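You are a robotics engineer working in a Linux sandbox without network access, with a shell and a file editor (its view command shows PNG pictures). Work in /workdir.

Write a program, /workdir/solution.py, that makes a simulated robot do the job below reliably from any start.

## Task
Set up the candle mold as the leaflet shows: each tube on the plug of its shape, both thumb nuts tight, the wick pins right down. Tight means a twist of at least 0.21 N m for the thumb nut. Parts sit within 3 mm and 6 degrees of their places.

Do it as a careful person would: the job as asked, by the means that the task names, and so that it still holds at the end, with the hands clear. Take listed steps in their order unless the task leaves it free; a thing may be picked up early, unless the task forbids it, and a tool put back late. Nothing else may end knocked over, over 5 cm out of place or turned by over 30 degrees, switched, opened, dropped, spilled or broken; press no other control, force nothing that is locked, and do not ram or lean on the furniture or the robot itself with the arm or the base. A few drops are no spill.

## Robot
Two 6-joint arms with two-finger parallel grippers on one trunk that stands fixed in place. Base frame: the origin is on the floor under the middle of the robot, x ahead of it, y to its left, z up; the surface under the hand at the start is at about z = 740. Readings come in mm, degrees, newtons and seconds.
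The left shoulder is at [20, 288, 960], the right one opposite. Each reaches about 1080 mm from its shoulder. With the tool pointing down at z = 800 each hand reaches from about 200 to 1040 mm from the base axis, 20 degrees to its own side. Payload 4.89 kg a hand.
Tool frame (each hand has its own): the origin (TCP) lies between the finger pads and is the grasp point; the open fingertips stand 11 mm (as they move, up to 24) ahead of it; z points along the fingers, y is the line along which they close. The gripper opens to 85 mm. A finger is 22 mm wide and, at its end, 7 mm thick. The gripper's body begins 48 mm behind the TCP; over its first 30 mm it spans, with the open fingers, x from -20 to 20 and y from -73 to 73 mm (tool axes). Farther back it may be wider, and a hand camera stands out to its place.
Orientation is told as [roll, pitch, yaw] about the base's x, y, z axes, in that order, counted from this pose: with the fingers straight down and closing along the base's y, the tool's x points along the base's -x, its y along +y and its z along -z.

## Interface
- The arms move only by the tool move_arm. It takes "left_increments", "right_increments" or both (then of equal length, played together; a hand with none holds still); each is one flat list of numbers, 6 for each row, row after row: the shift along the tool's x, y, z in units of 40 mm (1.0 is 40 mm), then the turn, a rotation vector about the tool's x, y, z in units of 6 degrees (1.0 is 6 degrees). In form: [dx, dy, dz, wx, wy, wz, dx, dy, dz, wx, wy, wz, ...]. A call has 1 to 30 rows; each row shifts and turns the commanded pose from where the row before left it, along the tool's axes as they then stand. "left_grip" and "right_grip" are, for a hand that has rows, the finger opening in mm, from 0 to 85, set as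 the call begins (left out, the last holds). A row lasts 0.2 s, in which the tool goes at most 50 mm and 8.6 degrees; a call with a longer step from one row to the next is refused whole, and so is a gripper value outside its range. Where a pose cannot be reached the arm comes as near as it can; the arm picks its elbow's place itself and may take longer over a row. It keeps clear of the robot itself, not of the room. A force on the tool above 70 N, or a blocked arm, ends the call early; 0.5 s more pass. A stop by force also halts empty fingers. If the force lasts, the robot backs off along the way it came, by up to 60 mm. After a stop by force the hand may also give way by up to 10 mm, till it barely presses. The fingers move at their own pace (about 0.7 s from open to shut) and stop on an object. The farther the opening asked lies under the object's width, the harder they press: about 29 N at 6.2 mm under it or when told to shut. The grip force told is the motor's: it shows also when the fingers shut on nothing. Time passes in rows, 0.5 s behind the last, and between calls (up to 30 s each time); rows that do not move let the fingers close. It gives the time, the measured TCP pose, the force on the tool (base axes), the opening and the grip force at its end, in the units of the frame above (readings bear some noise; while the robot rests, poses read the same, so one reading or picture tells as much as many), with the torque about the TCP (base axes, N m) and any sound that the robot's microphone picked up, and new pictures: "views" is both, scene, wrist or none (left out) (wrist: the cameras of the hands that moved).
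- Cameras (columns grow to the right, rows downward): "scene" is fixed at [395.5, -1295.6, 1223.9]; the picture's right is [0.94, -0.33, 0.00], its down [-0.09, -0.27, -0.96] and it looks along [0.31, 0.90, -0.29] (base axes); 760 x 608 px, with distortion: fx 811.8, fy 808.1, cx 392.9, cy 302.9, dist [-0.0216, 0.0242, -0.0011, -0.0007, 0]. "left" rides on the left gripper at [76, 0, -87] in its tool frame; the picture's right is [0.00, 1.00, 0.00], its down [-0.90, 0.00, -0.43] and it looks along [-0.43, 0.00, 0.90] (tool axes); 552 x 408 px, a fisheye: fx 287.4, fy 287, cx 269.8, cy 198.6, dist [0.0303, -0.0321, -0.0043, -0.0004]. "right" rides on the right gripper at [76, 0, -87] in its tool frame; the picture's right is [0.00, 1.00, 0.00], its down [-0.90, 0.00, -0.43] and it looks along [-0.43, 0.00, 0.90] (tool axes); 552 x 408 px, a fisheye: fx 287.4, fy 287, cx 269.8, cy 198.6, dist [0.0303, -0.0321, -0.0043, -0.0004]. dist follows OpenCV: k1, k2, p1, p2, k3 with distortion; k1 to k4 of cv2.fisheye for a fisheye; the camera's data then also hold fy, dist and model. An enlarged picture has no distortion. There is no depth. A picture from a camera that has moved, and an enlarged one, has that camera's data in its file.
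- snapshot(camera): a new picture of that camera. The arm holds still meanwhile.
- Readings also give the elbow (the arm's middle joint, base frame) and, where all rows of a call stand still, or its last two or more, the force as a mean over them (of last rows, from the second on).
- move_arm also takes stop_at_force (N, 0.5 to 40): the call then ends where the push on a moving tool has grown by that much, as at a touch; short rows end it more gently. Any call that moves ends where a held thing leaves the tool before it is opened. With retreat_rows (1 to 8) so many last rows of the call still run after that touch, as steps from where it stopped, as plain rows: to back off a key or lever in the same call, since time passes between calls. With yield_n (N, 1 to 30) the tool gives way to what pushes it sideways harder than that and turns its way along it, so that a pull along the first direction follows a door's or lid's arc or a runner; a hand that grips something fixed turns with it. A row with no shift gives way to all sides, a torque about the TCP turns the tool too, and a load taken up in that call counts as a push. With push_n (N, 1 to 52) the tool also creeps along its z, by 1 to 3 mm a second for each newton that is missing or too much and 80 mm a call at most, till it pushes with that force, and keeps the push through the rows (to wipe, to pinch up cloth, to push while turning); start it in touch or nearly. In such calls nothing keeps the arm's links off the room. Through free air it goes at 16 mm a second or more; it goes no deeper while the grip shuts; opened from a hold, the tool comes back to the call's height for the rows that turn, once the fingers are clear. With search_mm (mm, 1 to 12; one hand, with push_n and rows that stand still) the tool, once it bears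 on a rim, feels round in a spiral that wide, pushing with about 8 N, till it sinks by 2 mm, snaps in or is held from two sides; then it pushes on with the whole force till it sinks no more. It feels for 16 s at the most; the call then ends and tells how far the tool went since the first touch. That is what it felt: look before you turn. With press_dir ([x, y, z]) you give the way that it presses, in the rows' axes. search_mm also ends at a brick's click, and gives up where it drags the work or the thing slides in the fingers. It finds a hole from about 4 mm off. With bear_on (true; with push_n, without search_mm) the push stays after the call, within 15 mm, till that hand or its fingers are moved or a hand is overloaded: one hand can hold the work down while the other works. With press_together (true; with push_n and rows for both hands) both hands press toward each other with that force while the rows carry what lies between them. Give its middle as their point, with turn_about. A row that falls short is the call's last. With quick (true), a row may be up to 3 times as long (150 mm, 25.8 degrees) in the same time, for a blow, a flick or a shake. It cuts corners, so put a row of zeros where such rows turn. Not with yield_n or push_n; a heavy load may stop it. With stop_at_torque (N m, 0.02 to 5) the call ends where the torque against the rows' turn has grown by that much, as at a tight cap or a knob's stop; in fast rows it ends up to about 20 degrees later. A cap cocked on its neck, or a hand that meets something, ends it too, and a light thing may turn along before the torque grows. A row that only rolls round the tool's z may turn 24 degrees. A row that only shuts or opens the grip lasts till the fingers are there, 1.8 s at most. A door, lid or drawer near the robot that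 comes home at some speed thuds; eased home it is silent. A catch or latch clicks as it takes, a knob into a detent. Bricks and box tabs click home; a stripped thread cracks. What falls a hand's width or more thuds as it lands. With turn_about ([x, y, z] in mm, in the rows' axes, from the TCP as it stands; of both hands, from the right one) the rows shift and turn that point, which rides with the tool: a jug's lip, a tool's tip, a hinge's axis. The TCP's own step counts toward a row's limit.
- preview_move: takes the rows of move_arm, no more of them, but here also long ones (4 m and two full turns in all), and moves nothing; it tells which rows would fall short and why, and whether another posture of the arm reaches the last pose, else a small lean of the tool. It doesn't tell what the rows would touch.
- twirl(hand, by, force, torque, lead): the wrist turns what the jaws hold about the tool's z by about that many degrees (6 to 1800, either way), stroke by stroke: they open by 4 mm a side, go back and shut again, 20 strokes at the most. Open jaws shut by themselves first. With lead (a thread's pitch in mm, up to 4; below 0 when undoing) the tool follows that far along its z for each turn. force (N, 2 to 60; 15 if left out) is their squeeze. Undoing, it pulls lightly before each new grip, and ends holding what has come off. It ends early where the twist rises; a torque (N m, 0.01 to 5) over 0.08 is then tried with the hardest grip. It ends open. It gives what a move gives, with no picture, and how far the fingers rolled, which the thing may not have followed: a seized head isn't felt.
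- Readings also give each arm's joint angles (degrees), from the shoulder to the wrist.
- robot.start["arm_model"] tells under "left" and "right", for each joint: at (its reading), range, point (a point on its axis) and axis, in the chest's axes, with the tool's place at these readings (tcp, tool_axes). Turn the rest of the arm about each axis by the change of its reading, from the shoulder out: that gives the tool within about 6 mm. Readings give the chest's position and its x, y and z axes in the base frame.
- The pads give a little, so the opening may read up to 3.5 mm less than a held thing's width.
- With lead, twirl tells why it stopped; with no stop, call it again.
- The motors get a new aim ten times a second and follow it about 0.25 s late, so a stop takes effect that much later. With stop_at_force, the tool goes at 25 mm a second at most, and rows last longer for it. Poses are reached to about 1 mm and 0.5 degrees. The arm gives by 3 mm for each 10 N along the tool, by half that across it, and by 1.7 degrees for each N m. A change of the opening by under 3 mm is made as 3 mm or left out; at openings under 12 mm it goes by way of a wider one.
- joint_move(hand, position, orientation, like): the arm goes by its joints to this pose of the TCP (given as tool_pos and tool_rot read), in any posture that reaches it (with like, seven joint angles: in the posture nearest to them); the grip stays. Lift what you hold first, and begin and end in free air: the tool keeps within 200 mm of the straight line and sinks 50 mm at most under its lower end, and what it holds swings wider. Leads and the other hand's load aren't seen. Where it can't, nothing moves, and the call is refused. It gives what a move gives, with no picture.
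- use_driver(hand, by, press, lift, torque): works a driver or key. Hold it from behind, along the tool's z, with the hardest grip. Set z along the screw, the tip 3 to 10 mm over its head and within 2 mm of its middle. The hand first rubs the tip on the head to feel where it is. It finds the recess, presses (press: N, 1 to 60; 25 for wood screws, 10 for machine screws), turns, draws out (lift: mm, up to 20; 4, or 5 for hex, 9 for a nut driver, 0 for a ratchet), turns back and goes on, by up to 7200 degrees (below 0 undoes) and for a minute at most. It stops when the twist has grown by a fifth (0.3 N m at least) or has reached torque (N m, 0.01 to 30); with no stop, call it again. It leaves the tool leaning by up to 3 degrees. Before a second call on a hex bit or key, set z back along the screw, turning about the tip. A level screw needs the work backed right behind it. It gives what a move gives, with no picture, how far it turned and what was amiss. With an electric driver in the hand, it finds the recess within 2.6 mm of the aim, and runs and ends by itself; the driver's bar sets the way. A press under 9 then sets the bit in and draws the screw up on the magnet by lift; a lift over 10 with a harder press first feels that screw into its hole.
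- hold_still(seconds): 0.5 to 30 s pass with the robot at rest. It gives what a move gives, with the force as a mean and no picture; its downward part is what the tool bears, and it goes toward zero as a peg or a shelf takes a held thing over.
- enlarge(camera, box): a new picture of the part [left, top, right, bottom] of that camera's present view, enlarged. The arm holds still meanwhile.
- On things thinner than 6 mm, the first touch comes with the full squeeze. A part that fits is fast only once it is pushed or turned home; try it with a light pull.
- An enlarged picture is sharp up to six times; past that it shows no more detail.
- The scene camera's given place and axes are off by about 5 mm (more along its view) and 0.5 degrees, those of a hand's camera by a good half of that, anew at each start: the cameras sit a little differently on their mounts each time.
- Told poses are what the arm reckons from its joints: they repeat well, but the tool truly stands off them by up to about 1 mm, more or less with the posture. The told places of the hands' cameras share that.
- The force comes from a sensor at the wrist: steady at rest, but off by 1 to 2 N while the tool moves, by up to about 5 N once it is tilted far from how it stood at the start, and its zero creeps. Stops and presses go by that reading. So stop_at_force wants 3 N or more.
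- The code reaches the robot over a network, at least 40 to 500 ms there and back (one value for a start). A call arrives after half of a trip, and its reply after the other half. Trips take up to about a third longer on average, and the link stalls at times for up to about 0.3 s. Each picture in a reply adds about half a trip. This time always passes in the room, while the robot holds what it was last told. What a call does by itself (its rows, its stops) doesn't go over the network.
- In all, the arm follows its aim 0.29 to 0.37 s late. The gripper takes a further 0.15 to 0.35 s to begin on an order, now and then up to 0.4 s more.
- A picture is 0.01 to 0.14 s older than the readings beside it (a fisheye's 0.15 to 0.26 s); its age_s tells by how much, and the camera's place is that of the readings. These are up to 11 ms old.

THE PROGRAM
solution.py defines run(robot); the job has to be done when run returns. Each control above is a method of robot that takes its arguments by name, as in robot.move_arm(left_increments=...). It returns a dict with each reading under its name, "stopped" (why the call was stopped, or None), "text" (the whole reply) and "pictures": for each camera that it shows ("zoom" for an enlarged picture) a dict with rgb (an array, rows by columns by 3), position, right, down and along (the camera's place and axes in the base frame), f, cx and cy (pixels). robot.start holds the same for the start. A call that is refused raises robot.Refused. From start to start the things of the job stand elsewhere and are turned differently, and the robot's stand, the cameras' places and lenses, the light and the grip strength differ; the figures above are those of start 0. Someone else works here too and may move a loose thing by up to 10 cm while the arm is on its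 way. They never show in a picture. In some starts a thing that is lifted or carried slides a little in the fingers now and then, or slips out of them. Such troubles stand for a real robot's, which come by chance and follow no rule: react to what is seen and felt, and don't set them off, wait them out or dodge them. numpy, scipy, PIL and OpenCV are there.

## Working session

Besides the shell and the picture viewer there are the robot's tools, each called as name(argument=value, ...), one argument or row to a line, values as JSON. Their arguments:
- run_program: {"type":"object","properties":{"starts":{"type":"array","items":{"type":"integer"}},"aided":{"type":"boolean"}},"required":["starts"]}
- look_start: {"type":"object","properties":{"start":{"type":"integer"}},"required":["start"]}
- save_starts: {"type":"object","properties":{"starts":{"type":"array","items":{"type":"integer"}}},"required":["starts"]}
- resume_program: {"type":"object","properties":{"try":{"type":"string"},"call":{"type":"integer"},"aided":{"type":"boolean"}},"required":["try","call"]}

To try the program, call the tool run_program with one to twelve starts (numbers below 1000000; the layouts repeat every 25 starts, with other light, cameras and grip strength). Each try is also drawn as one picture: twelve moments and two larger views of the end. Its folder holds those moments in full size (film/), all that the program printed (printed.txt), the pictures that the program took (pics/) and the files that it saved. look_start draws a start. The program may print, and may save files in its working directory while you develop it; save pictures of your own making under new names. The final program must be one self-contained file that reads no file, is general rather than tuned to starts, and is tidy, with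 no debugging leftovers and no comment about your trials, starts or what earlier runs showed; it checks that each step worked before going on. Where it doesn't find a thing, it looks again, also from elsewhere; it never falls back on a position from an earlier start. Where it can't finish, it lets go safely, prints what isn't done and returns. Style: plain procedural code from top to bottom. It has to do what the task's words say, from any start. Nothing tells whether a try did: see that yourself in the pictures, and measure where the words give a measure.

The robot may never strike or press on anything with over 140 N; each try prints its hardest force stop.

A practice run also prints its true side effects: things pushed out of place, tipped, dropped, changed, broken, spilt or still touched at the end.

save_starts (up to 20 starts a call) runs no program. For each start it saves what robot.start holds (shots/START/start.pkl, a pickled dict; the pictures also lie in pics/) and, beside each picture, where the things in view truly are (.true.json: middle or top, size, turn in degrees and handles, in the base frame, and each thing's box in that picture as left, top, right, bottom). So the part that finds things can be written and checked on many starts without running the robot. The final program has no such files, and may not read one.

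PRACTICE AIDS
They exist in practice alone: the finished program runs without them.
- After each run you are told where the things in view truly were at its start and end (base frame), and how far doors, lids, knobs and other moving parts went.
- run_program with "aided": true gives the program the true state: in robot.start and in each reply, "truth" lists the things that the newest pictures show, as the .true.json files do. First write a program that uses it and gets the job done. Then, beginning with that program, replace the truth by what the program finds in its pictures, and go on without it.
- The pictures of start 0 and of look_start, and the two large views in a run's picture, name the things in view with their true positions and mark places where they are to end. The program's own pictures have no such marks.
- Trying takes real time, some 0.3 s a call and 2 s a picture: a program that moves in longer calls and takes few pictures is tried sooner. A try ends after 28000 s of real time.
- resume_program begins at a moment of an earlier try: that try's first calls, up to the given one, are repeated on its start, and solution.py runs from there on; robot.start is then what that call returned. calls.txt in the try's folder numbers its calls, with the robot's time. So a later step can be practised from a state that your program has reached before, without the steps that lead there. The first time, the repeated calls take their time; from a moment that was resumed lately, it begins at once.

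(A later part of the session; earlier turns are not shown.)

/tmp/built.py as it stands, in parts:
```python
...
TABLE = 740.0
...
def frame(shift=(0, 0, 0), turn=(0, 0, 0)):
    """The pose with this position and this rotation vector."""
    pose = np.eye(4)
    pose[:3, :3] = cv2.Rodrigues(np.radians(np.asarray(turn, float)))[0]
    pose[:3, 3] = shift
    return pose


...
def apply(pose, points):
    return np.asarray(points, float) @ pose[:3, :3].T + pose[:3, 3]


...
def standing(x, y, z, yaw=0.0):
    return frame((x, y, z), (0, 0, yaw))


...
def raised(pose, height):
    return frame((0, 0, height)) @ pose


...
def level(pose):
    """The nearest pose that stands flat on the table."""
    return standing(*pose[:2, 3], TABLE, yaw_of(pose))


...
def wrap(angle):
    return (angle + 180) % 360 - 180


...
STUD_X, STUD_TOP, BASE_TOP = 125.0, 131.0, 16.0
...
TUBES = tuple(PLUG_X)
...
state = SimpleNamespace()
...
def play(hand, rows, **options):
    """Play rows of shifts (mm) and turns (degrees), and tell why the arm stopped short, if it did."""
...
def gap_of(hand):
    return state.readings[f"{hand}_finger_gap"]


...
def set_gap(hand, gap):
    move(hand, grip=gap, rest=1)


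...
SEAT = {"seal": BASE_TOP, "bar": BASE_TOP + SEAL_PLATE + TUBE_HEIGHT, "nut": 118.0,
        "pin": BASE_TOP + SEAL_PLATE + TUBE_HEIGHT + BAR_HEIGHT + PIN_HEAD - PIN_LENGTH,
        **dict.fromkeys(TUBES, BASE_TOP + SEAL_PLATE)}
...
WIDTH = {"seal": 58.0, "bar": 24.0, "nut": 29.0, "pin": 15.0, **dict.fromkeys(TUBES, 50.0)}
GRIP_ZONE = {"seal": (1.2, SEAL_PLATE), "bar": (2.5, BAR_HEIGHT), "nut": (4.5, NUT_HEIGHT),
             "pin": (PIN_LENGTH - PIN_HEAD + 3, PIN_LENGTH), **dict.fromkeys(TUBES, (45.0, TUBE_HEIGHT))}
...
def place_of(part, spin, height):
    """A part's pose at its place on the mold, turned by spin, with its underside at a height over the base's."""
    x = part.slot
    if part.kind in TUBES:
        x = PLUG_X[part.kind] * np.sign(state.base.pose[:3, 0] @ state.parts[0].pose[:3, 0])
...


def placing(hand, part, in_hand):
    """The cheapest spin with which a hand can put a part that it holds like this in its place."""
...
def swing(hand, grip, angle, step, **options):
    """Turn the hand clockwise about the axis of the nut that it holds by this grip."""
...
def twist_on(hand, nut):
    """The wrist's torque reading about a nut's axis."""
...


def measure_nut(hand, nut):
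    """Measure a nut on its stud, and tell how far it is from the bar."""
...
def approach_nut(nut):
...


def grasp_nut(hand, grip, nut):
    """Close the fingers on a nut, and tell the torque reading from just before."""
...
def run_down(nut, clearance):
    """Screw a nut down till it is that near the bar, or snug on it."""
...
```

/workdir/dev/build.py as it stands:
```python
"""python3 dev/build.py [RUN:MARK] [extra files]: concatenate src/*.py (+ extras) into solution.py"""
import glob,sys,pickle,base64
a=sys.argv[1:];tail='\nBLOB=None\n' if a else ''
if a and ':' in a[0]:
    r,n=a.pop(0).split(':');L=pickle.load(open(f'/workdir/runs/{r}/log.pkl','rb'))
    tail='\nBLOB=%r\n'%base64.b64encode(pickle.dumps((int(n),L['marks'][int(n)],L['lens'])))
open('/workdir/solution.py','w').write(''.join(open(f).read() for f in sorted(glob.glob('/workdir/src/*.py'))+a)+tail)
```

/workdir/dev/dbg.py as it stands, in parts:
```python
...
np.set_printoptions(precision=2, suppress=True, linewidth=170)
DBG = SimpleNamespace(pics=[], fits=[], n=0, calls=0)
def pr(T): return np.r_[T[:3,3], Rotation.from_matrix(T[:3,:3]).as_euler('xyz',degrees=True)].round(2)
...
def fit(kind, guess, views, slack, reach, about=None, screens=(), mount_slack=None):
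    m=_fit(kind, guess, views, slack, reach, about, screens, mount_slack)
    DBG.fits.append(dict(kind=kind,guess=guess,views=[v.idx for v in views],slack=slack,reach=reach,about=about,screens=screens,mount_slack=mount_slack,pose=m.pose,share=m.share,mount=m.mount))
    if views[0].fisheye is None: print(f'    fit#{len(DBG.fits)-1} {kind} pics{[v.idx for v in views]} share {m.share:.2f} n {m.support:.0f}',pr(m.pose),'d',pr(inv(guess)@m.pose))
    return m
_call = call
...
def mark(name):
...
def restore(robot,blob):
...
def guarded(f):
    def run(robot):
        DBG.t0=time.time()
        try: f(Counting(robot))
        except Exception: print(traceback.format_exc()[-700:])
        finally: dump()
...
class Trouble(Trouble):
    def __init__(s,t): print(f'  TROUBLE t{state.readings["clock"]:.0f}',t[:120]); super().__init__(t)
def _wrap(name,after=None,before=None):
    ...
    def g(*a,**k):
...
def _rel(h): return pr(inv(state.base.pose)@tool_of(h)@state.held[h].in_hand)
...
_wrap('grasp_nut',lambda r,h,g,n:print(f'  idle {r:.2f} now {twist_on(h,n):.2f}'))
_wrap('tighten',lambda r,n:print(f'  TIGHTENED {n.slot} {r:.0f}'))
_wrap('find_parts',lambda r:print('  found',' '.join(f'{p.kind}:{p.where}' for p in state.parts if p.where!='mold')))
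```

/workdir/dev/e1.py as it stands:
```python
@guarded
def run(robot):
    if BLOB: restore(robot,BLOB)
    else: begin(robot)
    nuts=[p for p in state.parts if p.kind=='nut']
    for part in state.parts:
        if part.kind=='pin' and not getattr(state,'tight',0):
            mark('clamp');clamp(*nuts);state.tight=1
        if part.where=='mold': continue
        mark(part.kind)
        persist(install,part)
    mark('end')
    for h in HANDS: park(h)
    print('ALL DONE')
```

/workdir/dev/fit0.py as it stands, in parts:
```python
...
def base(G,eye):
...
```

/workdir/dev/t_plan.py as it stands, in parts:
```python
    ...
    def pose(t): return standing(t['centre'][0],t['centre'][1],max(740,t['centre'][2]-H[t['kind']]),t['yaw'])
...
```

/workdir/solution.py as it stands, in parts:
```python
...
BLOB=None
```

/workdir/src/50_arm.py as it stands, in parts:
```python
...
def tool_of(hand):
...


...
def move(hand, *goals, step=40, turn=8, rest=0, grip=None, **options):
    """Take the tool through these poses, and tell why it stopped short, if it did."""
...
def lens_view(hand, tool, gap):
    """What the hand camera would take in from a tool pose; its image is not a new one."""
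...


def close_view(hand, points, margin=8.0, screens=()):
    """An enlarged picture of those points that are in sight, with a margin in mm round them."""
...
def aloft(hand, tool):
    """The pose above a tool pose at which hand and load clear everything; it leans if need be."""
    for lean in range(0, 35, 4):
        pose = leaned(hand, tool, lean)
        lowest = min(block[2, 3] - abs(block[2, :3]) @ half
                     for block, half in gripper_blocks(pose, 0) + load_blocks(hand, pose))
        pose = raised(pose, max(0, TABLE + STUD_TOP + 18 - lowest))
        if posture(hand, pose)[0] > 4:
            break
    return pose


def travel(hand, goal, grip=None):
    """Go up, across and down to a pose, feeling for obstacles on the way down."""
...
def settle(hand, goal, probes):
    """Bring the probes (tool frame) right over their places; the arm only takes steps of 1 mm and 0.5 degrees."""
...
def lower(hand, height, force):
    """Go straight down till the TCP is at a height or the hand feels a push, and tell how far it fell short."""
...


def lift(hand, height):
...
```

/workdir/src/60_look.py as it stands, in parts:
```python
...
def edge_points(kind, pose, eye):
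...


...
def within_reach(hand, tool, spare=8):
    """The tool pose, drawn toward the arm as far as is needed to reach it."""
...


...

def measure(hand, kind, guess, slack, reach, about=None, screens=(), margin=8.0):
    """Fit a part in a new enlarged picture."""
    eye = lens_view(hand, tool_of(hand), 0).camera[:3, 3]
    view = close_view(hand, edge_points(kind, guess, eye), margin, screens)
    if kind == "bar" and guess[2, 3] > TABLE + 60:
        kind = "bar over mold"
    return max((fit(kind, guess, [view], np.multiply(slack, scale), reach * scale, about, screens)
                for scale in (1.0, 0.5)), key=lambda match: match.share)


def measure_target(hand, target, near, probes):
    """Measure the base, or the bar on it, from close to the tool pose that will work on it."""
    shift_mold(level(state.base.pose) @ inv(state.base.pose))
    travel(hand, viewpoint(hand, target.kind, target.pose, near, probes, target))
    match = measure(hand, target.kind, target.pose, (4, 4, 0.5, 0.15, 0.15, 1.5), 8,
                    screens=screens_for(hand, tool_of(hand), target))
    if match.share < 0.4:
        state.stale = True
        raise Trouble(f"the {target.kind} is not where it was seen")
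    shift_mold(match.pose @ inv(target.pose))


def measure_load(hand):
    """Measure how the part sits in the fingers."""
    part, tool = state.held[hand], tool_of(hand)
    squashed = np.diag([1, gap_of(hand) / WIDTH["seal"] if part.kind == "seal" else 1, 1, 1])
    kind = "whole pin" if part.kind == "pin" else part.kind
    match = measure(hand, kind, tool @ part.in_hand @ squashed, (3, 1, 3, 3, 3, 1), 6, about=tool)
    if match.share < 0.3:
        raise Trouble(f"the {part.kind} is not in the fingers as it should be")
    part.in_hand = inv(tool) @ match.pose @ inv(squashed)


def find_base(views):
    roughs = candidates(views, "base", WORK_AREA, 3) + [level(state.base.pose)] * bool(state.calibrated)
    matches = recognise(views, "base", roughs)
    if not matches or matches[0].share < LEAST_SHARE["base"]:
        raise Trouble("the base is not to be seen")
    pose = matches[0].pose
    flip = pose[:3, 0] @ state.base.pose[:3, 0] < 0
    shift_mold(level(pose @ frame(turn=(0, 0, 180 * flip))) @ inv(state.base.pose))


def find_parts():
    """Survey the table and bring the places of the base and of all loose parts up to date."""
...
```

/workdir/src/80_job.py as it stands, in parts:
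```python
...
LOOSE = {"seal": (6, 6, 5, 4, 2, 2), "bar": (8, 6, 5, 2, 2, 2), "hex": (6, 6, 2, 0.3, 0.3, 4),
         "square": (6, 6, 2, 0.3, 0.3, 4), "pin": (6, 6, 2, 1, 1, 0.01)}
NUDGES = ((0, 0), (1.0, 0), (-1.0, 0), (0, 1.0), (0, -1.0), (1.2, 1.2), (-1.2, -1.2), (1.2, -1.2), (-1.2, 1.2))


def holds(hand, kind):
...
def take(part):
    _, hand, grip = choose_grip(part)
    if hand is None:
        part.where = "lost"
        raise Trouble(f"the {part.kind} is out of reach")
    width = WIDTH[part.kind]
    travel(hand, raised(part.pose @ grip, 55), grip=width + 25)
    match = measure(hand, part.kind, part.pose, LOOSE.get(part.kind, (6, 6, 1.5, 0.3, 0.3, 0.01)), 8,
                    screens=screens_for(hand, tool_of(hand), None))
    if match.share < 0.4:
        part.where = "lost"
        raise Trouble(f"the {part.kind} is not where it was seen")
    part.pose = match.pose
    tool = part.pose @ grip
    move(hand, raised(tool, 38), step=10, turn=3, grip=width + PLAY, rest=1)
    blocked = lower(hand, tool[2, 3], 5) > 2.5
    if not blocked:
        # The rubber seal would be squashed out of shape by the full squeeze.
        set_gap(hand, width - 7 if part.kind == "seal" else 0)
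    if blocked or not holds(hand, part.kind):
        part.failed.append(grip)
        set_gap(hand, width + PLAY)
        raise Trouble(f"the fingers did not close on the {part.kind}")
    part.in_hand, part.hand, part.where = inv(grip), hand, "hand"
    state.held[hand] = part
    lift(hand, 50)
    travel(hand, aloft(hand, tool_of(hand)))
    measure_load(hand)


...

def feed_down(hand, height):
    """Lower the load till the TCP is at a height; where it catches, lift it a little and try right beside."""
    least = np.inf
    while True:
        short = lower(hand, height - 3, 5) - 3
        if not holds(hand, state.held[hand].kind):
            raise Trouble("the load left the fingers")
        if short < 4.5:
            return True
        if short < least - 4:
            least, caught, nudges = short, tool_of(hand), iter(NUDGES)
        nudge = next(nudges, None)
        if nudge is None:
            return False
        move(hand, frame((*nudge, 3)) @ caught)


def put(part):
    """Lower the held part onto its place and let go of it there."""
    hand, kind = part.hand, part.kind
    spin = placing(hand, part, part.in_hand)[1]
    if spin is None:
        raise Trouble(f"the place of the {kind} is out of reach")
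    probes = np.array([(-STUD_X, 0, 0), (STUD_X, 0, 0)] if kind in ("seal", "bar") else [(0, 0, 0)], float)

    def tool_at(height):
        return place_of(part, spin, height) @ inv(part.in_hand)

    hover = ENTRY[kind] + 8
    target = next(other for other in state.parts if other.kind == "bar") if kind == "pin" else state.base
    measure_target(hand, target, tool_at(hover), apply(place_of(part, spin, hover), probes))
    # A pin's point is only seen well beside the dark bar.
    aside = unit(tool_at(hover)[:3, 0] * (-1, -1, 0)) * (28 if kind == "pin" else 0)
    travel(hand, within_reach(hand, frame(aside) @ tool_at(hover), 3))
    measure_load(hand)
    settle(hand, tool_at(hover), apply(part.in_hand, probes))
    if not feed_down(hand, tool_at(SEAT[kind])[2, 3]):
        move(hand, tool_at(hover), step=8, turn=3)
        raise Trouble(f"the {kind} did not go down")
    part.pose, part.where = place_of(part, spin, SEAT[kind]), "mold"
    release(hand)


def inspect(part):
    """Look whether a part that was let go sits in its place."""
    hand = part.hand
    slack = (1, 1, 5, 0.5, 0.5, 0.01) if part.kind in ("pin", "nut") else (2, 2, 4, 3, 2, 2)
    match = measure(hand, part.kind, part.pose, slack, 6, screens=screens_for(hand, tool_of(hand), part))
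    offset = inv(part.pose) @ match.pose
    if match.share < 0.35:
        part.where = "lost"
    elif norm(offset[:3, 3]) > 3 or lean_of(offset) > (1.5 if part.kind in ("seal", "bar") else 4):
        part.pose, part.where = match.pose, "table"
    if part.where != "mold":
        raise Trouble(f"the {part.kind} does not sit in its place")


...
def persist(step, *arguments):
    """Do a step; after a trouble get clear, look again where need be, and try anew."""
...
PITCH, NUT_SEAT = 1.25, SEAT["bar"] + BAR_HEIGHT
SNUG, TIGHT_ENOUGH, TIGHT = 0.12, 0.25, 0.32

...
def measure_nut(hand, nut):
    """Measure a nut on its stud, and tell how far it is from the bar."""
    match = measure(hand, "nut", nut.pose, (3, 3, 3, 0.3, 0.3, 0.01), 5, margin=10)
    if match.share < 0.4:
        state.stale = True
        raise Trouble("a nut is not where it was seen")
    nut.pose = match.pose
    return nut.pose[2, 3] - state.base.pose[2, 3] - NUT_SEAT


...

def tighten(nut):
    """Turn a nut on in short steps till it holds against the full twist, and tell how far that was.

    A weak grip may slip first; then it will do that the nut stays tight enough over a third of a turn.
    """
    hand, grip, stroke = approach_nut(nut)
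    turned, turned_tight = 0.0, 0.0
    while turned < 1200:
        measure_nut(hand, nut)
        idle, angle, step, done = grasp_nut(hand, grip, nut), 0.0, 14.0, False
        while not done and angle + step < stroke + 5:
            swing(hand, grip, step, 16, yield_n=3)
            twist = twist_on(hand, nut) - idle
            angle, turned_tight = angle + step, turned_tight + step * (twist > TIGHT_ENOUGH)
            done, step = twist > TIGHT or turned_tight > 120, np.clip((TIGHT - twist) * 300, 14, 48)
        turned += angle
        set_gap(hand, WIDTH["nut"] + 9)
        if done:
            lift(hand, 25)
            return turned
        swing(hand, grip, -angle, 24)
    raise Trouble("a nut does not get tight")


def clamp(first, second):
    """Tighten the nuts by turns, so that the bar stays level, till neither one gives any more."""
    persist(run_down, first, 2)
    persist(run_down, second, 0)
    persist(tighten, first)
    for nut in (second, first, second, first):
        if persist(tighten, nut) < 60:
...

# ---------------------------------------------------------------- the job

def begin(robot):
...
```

```bash
cd /workdir && cat > dev/e2.py <<'EOF'
@guarded
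def run(robot):
    import builtins,io,sys
    out=sys.stdout;sys.stdout=io.StringIO()
    restore(robot,BLOB)
    nuts=[p for p in state.parts if p.kind=='nut']
    run_down(nuts[0],2);run_down(nuts[1],0);run_down(nuts[0],0);mark('snug')
    nut=nuts[0]
    hand,grip,stroke=approach_nut(nut)
    def tyaw():
        T=state.readings['truth'];T=T['things'] if isinstance(T,dict) else T
        return min((t for t in T if 'nut' in t['name']),key=lambda t:norm(np.array(t['centre'][:2])-nut.pose[:2,3]))['yaw']
    for gap,n in ((25.5,30),(0,30)):
        measure_nut(hand,nut);idle=grasp_nut(hand,grip,nut);set_gap(hand,36);set_gap(hand,gap);rec=[]
        for i in range(n):
            play(hand,[[0,0,0,0,0,10.0]],yield_n=3,views='wrist');rec.append((twist_on(hand,nut)-idle,gap_of(hand),state.readings[hand+'_grasp_force'],tyaw()))
        rec=np.array(rec)
        print('twist',(rec[:,0]*100).round().astype(int).tolist(),'\ngap',rec[:,1].tolist(),'\nF',rec[:,2].round().tolist()[::5],'\ndyaw',(-wrap(np.diff(rec[:,3]))).astype(int).tolist(),file=out)
        set_gap(hand,38);swing(hand,grip,-10*n,24)
    sys.stdout=out
    print(list(DBG.marks))
EOF
python3 dev/build.py 020_start0:204 dev/dbg.py dev/e2.py
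```

```text
(no output)
```

resume_program(
  try="020_start0",
  call=204,
  aided=true,
)

```text
start 0: the program ran to its end; ended at 741 s after 207 calls; force stops 0; side effects: none; picture: runs/024_start0/film.png
truly, at the start (base frame, mm): mold base middle [763.0, -26.0, 805.0], turned -79.0 degrees; mold seal middle [802.0, -381.0, 762.0], turned -4.0 degrees; round mold tube middle [939.0, 239.0, 777.0], turned -18.0 degrees; hexagonal mold tube middle [778.0, 198.0, 777.0], turned -79.0 degrees; square mold tube middle [944.0, 67.0, 777.0], turned 3.0 degrees; clamp bar middle [826.0, -479.0, 760.0], turned 174.0 degrees; wick pin middle [903.0, -157.0, 802.0], turned -67.0 degrees; wick pin middle [921.0, -206.0, 802.0], turned -67.0 degrees; wick pin middle [942.0, -250.0, 802.0], turned -67.0 degrees; thumb nut middle [705.0, -246.0, 748.0], turned -55.0 degrees; thumb nut middle [802.0, -221.0, 748.0], turned -92.0 degrees; parts rest middle [800.0, -413.0, 747.0], turned -4.0 degrees
truly, at the end (base frame, mm): mold base middle [763.0, -27.0, 805.0], turned -79.0 degrees; mold seal middle [763.0, -27.0, 764.0], turned 101.0 degrees; round mold tube middle [776.0, -95.0, 801.0], turned -53.0 degrees; hexagonal mold tube middle [763.0, -27.0, 801.0], turned -139.0 degrees; square mold tube middle [750.0, 42.0, 801.0], turned -79.0 degrees; clamp bar middle [764.0, -27.0, 845.0], turned -79.0 degrees; wick pin middle [903.0, -157.0, 802.0], turned -67.0 degrees; wick pin middle [921.0, -206.0, 802.0], turned -67.0 degrees; wick pin middle [942.0, -250.0, 802.0], turned -67.0 degrees; thumb nut middle [786.0, -149.0, 859.0], turned -121.0 degrees; thumb nut middle [739.0, 96.0, 859.0], turned -36.0 degrees; mold leaflet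 middle [1104.0, 113.0, 873.0], turned -89.0 degrees; pin block middle [923.0, -205.0, 758.0], turned -67.0 degrees
twist [3, 7, 9, 14, 14, 16, 15, 18, 17, 22, 22, 18, 20, 3, -7, 16, 10, -3, 21, 12, -1, 21, 12, 3, 21, 12, 1, 20, 11, 2] 
gap [29.6, 28.8, 28.8, 28.8, 28.8, 28.8, 28.8, 29.2, 29.2, 29.2, 29.2, 29.2, 29.6, 30.0, 29.2, 29.6, 30.0, 29.6, 29.6, 30.0, 29.6, 29.6, 30.0, 29.6, 29.2, 30.0, 29.6, 29.2, 30.0, 29.6] 
F [16.0, 17.0, 17.0, 16.0, 16.0, 17.0] 
dyaw [5, 9, 10, 10, 10, 10, 10, 10, 10, 9, 9, 7, 0, 0, 0, 0, 0, 1, 0, 0, 0, 0, 0, 0, 1, 0, 0, 0, 0]
twist [26, 28, 33, 35, 20, 0, 35, 21, 1, 36, 20, 1, 33, 21, -2, 33, 17, -2, 36, 21, 0, 41, 20, 0, 39, 21, 1, 34, 19, 2] 
gap [29.2, 29.2, 29.2, 29.6, 30.0, 29.2, 29.6, 30.0, 29.2, 29.6, 30.0, 29.2, 29.6, 30.0, 29.2, 29.6, 30.0, 29.2, 29.6, 30.0, 29.6, 29.6, 30.0, 29.2, 29.6, 30.0, 29.2, 29.6, 30.0, 29.2] 
F [29.0, 29.0, 29.0, 28.0, 28.0, 29.0] 
dyaw [9, 10, 6, 0, 0, 0, 0, 0, 0, 0, 0, 0, 0, 0, 0, 0, 0, 0, 0, 0, 0, 0, 0, 0, 0, 0, 0, 0, 0]
[332]
```

```bash
cd /workdir && python3 - <<'EOF'
def sub(f,a,b):
    s=open(f).read(); assert s.count(a)==1,(f,a,s.count(a)); open(f,'w').write(s.replace(a,b))
def between(f,a,b,new):
    s=open(f).read();i=s.index(a);j=s.index(b,i) if b else len(s);open(f,'w').write(s[:i]+new+s[j:])
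J='src/80_job.py';L='src/60_look.py';A='src/50_arm.py'
between(J,'def tighten(nut):','# ---------------------------------------------------------------- the job','''def tighten(nut):
    """Turn a nut on in short steps till it stands the full twist, or the fingers slip on it once it is tight enough."""
    hand, grip, stroke = approach_nut(nut)
    peak, step = 0.0, 13.0
    for _ in range(int(1000 / stroke) + 2):
        measure_nut(hand, nut)
        idle, angle, done = grasp_nut(hand, grip, nut), 0.0, False
        while not done and angle < stroke - 5:
            step = min(step, stroke - angle)
            swing(hand, grip, step, 16, yield_n=3)
            twist = twist_on(hand, nut) - idle
            angle, peak = angle + step, max(peak, twist)
            done = twist > TIGHT or (peak > TIGHT_ENOUGH and twist < peak - 0.15)
            step = np.clip((TIGHT_ENOUGH - peak) * 400, 13, 47)
        set_gap(hand, WIDTH["nut"] + 9)
        if done:
            return lift(hand, 25)
        swing(hand, grip, -angle, 24)
    raise Trouble("a nut does not get tight")


def clamp(first, second):
    """Bring the nuts down and tighten them by turns, so that the bar stays level."""
    persist(run_down, first, 2)
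    persist(run_down, second, 0)
    for nut in (first, second, first):
        persist(tighten, nut)


''')
sub(J,"0.12, 0.25, 0.32","0.12, 0.235, 0.32")
between(J,'def feed_down(','def put(','''def wiggle(hand, radius, twist):
    """Circle and twist the load under a light push, so that it drops past the edge on which it has caught."""
    centre = tool_of(hand)
    goals = [frame(centre[:3, 3] + radius * np.array([np.cos(phase), np.sin(phase), 0]),
                   (0, 0, twist * np.sin(2 * phase))) @ frame(-centre[:3, 3]) @ centre
             for phase in np.linspace(0, 2 * np.pi, 25)[1:]]
    move(hand, *goals, centre, push_n=4, press_dir=(-centre[2, :3]).tolist())


def feed_down(hand, height):
    """Lower the load till the TCP is at a height, and tell whether it got there."""
    kind = state.held[hand].kind
    for radius in (0.8, 0.8, 1.4, 2.0, None):
        short = lower(hand, height - 3, 5) - 3
        if not holds(hand, kind):
            raise Trouble(f"the {kind} left the fingers")
        if short < (2 if kind == "bar" else 4.5):
            return True
        if radius:
            wiggle(hand, radius, 0.9 if kind in ("seal", "bar") else 0)
    return False


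''')
sub(J,'''NUDGES = ((0, 0), (1.0, 0), (-1.0, 0), (0, 1.0), (0, -1.0), (1.2, 1.2), (-1.2, -1.2), (1.2, -1.2), (-1.2, 1.2))
''','')
sub(J,'''    travel(hand, within_reach(hand, frame(aside) @ tool_at(hover), 3))''','''    travel(hand, within_reach(hand, frame(aside) @ tool_at(hover + 25 * (kind in TUBES)), 3))''')
between(L,'def measure(','def measure_target(','''def measure(hand, kind, guesses, slack, reach, about=None, screens=(), margin=8.0):
    """Fit a part in a new enlarged picture, beginning with each of the guesses till one leads to a clear match."""
    eye = lens_view(hand, tool_of(hand), 0).camera[:3, 3]
    view = close_view(hand, np.vstack([edge_points(kind, guess, eye) for guess in guesses]), margin, screens)
    if kind == "bar" and guesses[0][2, 3] > TABLE + 60:
        kind = "bar over mold"
    matches = []
    for guess in guesses:
        matches += [fit(kind, guess, [view], np.multiply(slack, scale), reach * scale, about, screens)
                    for scale in (1.0, 0.5)]
        if max(match.share for match in matches) > 0.75:
            break
    return max(matches, key=lambda match: match.share)


''')
sub(L,"measure(hand, target.kind, target.pose,","measure(hand, target.kind, [target.pose],")
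between(L,'def measure_load(','def find_base(','''def measure_load(hand):
    """Measure how the part sits in the fingers; it may have slid down or tipped in them."""
    part, tool = state.held[hand], tool_of(hand)
    squashed = np.diag([1, gap_of(hand) / WIDTH["seal"] if part.kind == "seal" else 1, 1, 1])
    floor, top = GRIP_ZONE[part.kind]
    guesses = [raised(tool @ frame(turn=(0, tip, 0)), -slide) @ part.in_hand @ squashed
               for tip in (0, -5, 5) for slide in np.arange(0, top - floor, 5)]
    kind = "whole pin" if part.kind == "pin" else part.kind
    match = measure(hand, kind, guesses, (3, 1, 3, 3, 3, 1), 6, about=tool)
    if match.share < 0.3:
        raise Trouble(f"the {part.kind} is not in the fingers as it should be")
    part.in_hand = inv(tool) @ match.pose @ inv(squashed)


''')
sub(J,'''measure(hand, part.kind, part.pose, LOOSE''','''measure(hand, part.kind, [part.pose], LOOSE''')
sub(J,'''measure(hand, part.kind, part.pose, slack''','''measure(hand, part.kind, [part.pose], slack''')
sub(J,'''measure(hand, "nut", nut.pose,''','''measure(hand, "nut", [nut.pose],''')
sub(A,"TABLE + STUD_TOP + 18 - lowest","TABLE + STUD_TOP + (28 if state.held[hand] else 18) - lowest")
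D='dev/dbg.py'
sub(D,"DBG = SimpleNamespace(","""import builtins
_log=open('log.txt','w')
def print(*a,**k): builtins.print(*a,file=_log,flush=True)
say=builtins.print
DBG = SimpleNamespace(""")
sub(D,"    if views[0].fisheye is None: print(f'    fit#{len(DBG.fits)-1} {kind} pics{[v.idx for v in views]} share {m.share:.2f} n {m.support:.0f}',pr(m.pose),'d',pr(inv(guess)@m.pose))\n","    m.no=len(DBG.fits)-1;m.idx=[v.idx for v in views];m.guess=guess\n")
sub(D,"print(traceback.format_exc()[-700:])","print(traceback.format_exc());say(traceback.format_exc()[-150:])")
sub(D,"""print(f'  TROUBLE t{state.readings["clock"]:.0f}',t[:120]);""","""print(f'  TROUBLE t{state.readings["clock"]:.0f} n{DBG.n}',t[:120]);say(f't{state.readings["clock"]:.0f}',t.split('hand): ')[-1][:40],end=' | ');""")
sub(D,"_wrap('tighten',lambda r,n:print(f'  TIGHTENED {n.slot} {r:.0f}'))","_wrap('tighten',lambda r,n:print(f'  TIGHTENED {n.slot}'))\n_wrap('measure',lambda m,h,k,g,*a:print(f'    fit#{m.no} {k} pics{m.idx} share {m.share:.2f}',pr(m.pose),'d',pr(inv(g[0])@m.pose)))")
sub('dev/e1.py',"    print('ALL DONE')","    print('ALL DONE');say('ALL DONE')")
EOF
cat > dev/e2.py <<'EOF'
@guarded
def run(robot):
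    if BLOB: restore(robot,BLOB)
    else: begin(robot);find_parts()
    rng=np.random.default_rng(1)
    part=next(p for p in state.parts if p.where!='mold');kind=part.kind
    take(part);hand=part.hand;spin=placing(hand,part,part.in_hand)[1]
    probes=np.array([(-STUD_X,0,0),(STUD_X,0,0)],float)
    W=[];_wrap('wiggle',lambda r,*a:W.append(round(_rel(hand)[2])),lambda *a:W.append(round(_rel(hand)[2])))
    for i in range(14):
        W.clear();off=np.eye(4)
        T=lambda h: place_of(part,spin,h)@off@inv(part.in_hand)
        measure_target(hand,state.base,T(139),apply(place_of(part,spin,139),probes))
        travel(hand,T(139));measure_load(hand)
        e=rng.normal(0,1,3)*(.45,.45,.15);off=standing(e[0],e[1],0,e[2])
        settle(hand,T(139),apply(part.in_hand,probes));h=_rel(hand)
        ok=feed_down(hand,T(SEAT[kind])[2,3]);r=_rel(hand)
        say(h[[0,1]].round(1),round(wrap(h[5]*2)/2,2),W,ok,r[2],state.base.pose[:2,3].round(1),pr(part.in_hand)[[2,4]].round(1))
        move(hand,raised(tool_of(hand),145-r[2]),step=6)
EOF
python3 dev/build.py 020_start0:130 dev/dbg.py dev/e2.py
```

```text
(no output)
```

resume_program(
  try="020_start0",
  call=130,
)

```text
start 0: the program ran to its end; ended at 607 s after 198 calls; force stops 0; side effects: mould bar is still touched; picture: runs/025_start0/film.png
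truly, at the start (base frame, mm): mold base middle [763.0, -26.0, 805.0], turned -79.0 degrees; mold seal middle [802.0, -381.0, 762.0], turned -4.0 degrees; round mold tube middle [939.0, 239.0, 777.0], turned -18.0 degrees; hexagonal mold tube middle [778.0, 198.0, 777.0], turned -79.0 degrees; square mold tube middle [944.0, 67.0, 777.0], turned 3.0 degrees; clamp bar middle [826.0, -479.0, 760.0], turned 174.0 degrees; wick pin middle [903.0, -157.0, 802.0], turned -67.0 degrees; wick pin middle [921.0, -206.0, 802.0], turned -67.0 degrees; wick pin middle [942.0, -250.0, 802.0], turned -67.0 degrees; thumb nut middle [705.0, -246.0, 748.0], turned -55.0 degrees; thumb nut middle [802.0, -221.0, 748.0], turned -92.0 degrees; parts rest middle [800.0, -413.0, 747.0], turned -4.0 degrees
truly, at the end (base frame, mm): mold base middle [763.0, -26.0, 805.0], turned -79.0 degrees; mold seal middle [763.0, -27.0, 764.0], turned 101.0 degrees; round mold tube middle [776.0, -95.0, 802.0], turned -53.0 degrees; hexagonal mold tube middle [763.0, -27.0, 802.0], turned -139.0 degrees; square mold tube middle [750.0, 42.0, 802.0], turned -79.0 degrees; clamp bar middle [763.0, -26.0, 890.0], turned -79.0 degrees; wick pin middle [903.0, -157.0, 802.0], turned -67.0 degrees; wick pin middle [921.0, -206.0, 802.0], turned -67.0 degrees; wick pin middle [942.0, -250.0, 802.0], turned -67.0 degrees; thumb nut middle [705.0, -246.0, 748.0], turned -55.0 degrees; thumb nut middle [802.0, -221.0, 748.0], turned -92.0 degrees; pin block middle [923.0, -205.0, 758.0], turned -67.0 degrees; mold leaflet middle [1104.0, 113.0, 873.0], turned -89.0 degrees; parts rest middle [800.0, -414.0, 747.0], turned -5.0 degrees
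[0.8 0.5] -0.07 [] True 99.65 [764.1 -26.9] [26.4 -0. ]
[-1.   0.3] -0.09 [131, 117, 107, 100] True 99.63 [763.7 -26.5] [26.4 -0.3]
[-1.1 -0.2] 0.4 [107, 100] True 99.58 [764.1 -26.8] [26.4 -0.5]
[-0.  -0.4] -0.06 [] True 99.78 [764.  -27.1] [26.3 -0.5]
[-0.3  0. ] -0.09 [] True 99.93 [764.2 -26.9] [26.3 -0.4]
[-0.   0.2] -0.23 [103, 102] True 99.49 [764.4 -27.1] [26.2 -0.5]
[-0.7  0.1] -0.14 [107, 100] True 99.74 [764.1 -27. ] [26.  -1.1]
[-0.1  0.7] 0.2 [] True 99.81 [764. -27.] [26.1 -1.6]
[-1.1 -0.8] -0.26 [108, 101] True 99.86 [764.1 -26.9] [25.9 -1.6]
[0.4 0.1] -0.12 [] True 99.85 [764.  -26.9] [26.  -1.8]
[ 1.  -0.7] -0.1 [102, 99] True 99.47 [764.1 -27. ] [26.  -2.1]
[1.4 0.4] 0.13 [132, 120, 107, 101] True 99.79 [763.9 -27. ] [25.9 -2.1]
[-0.6 -0.7] -0.02 [] True 99.72 [764.4 -26.8] [25.8 -2.3]
[-0.3 -0.5] -0.04 [] True 99.83 [764.2 -26.8] [25.6 -2.5]
```

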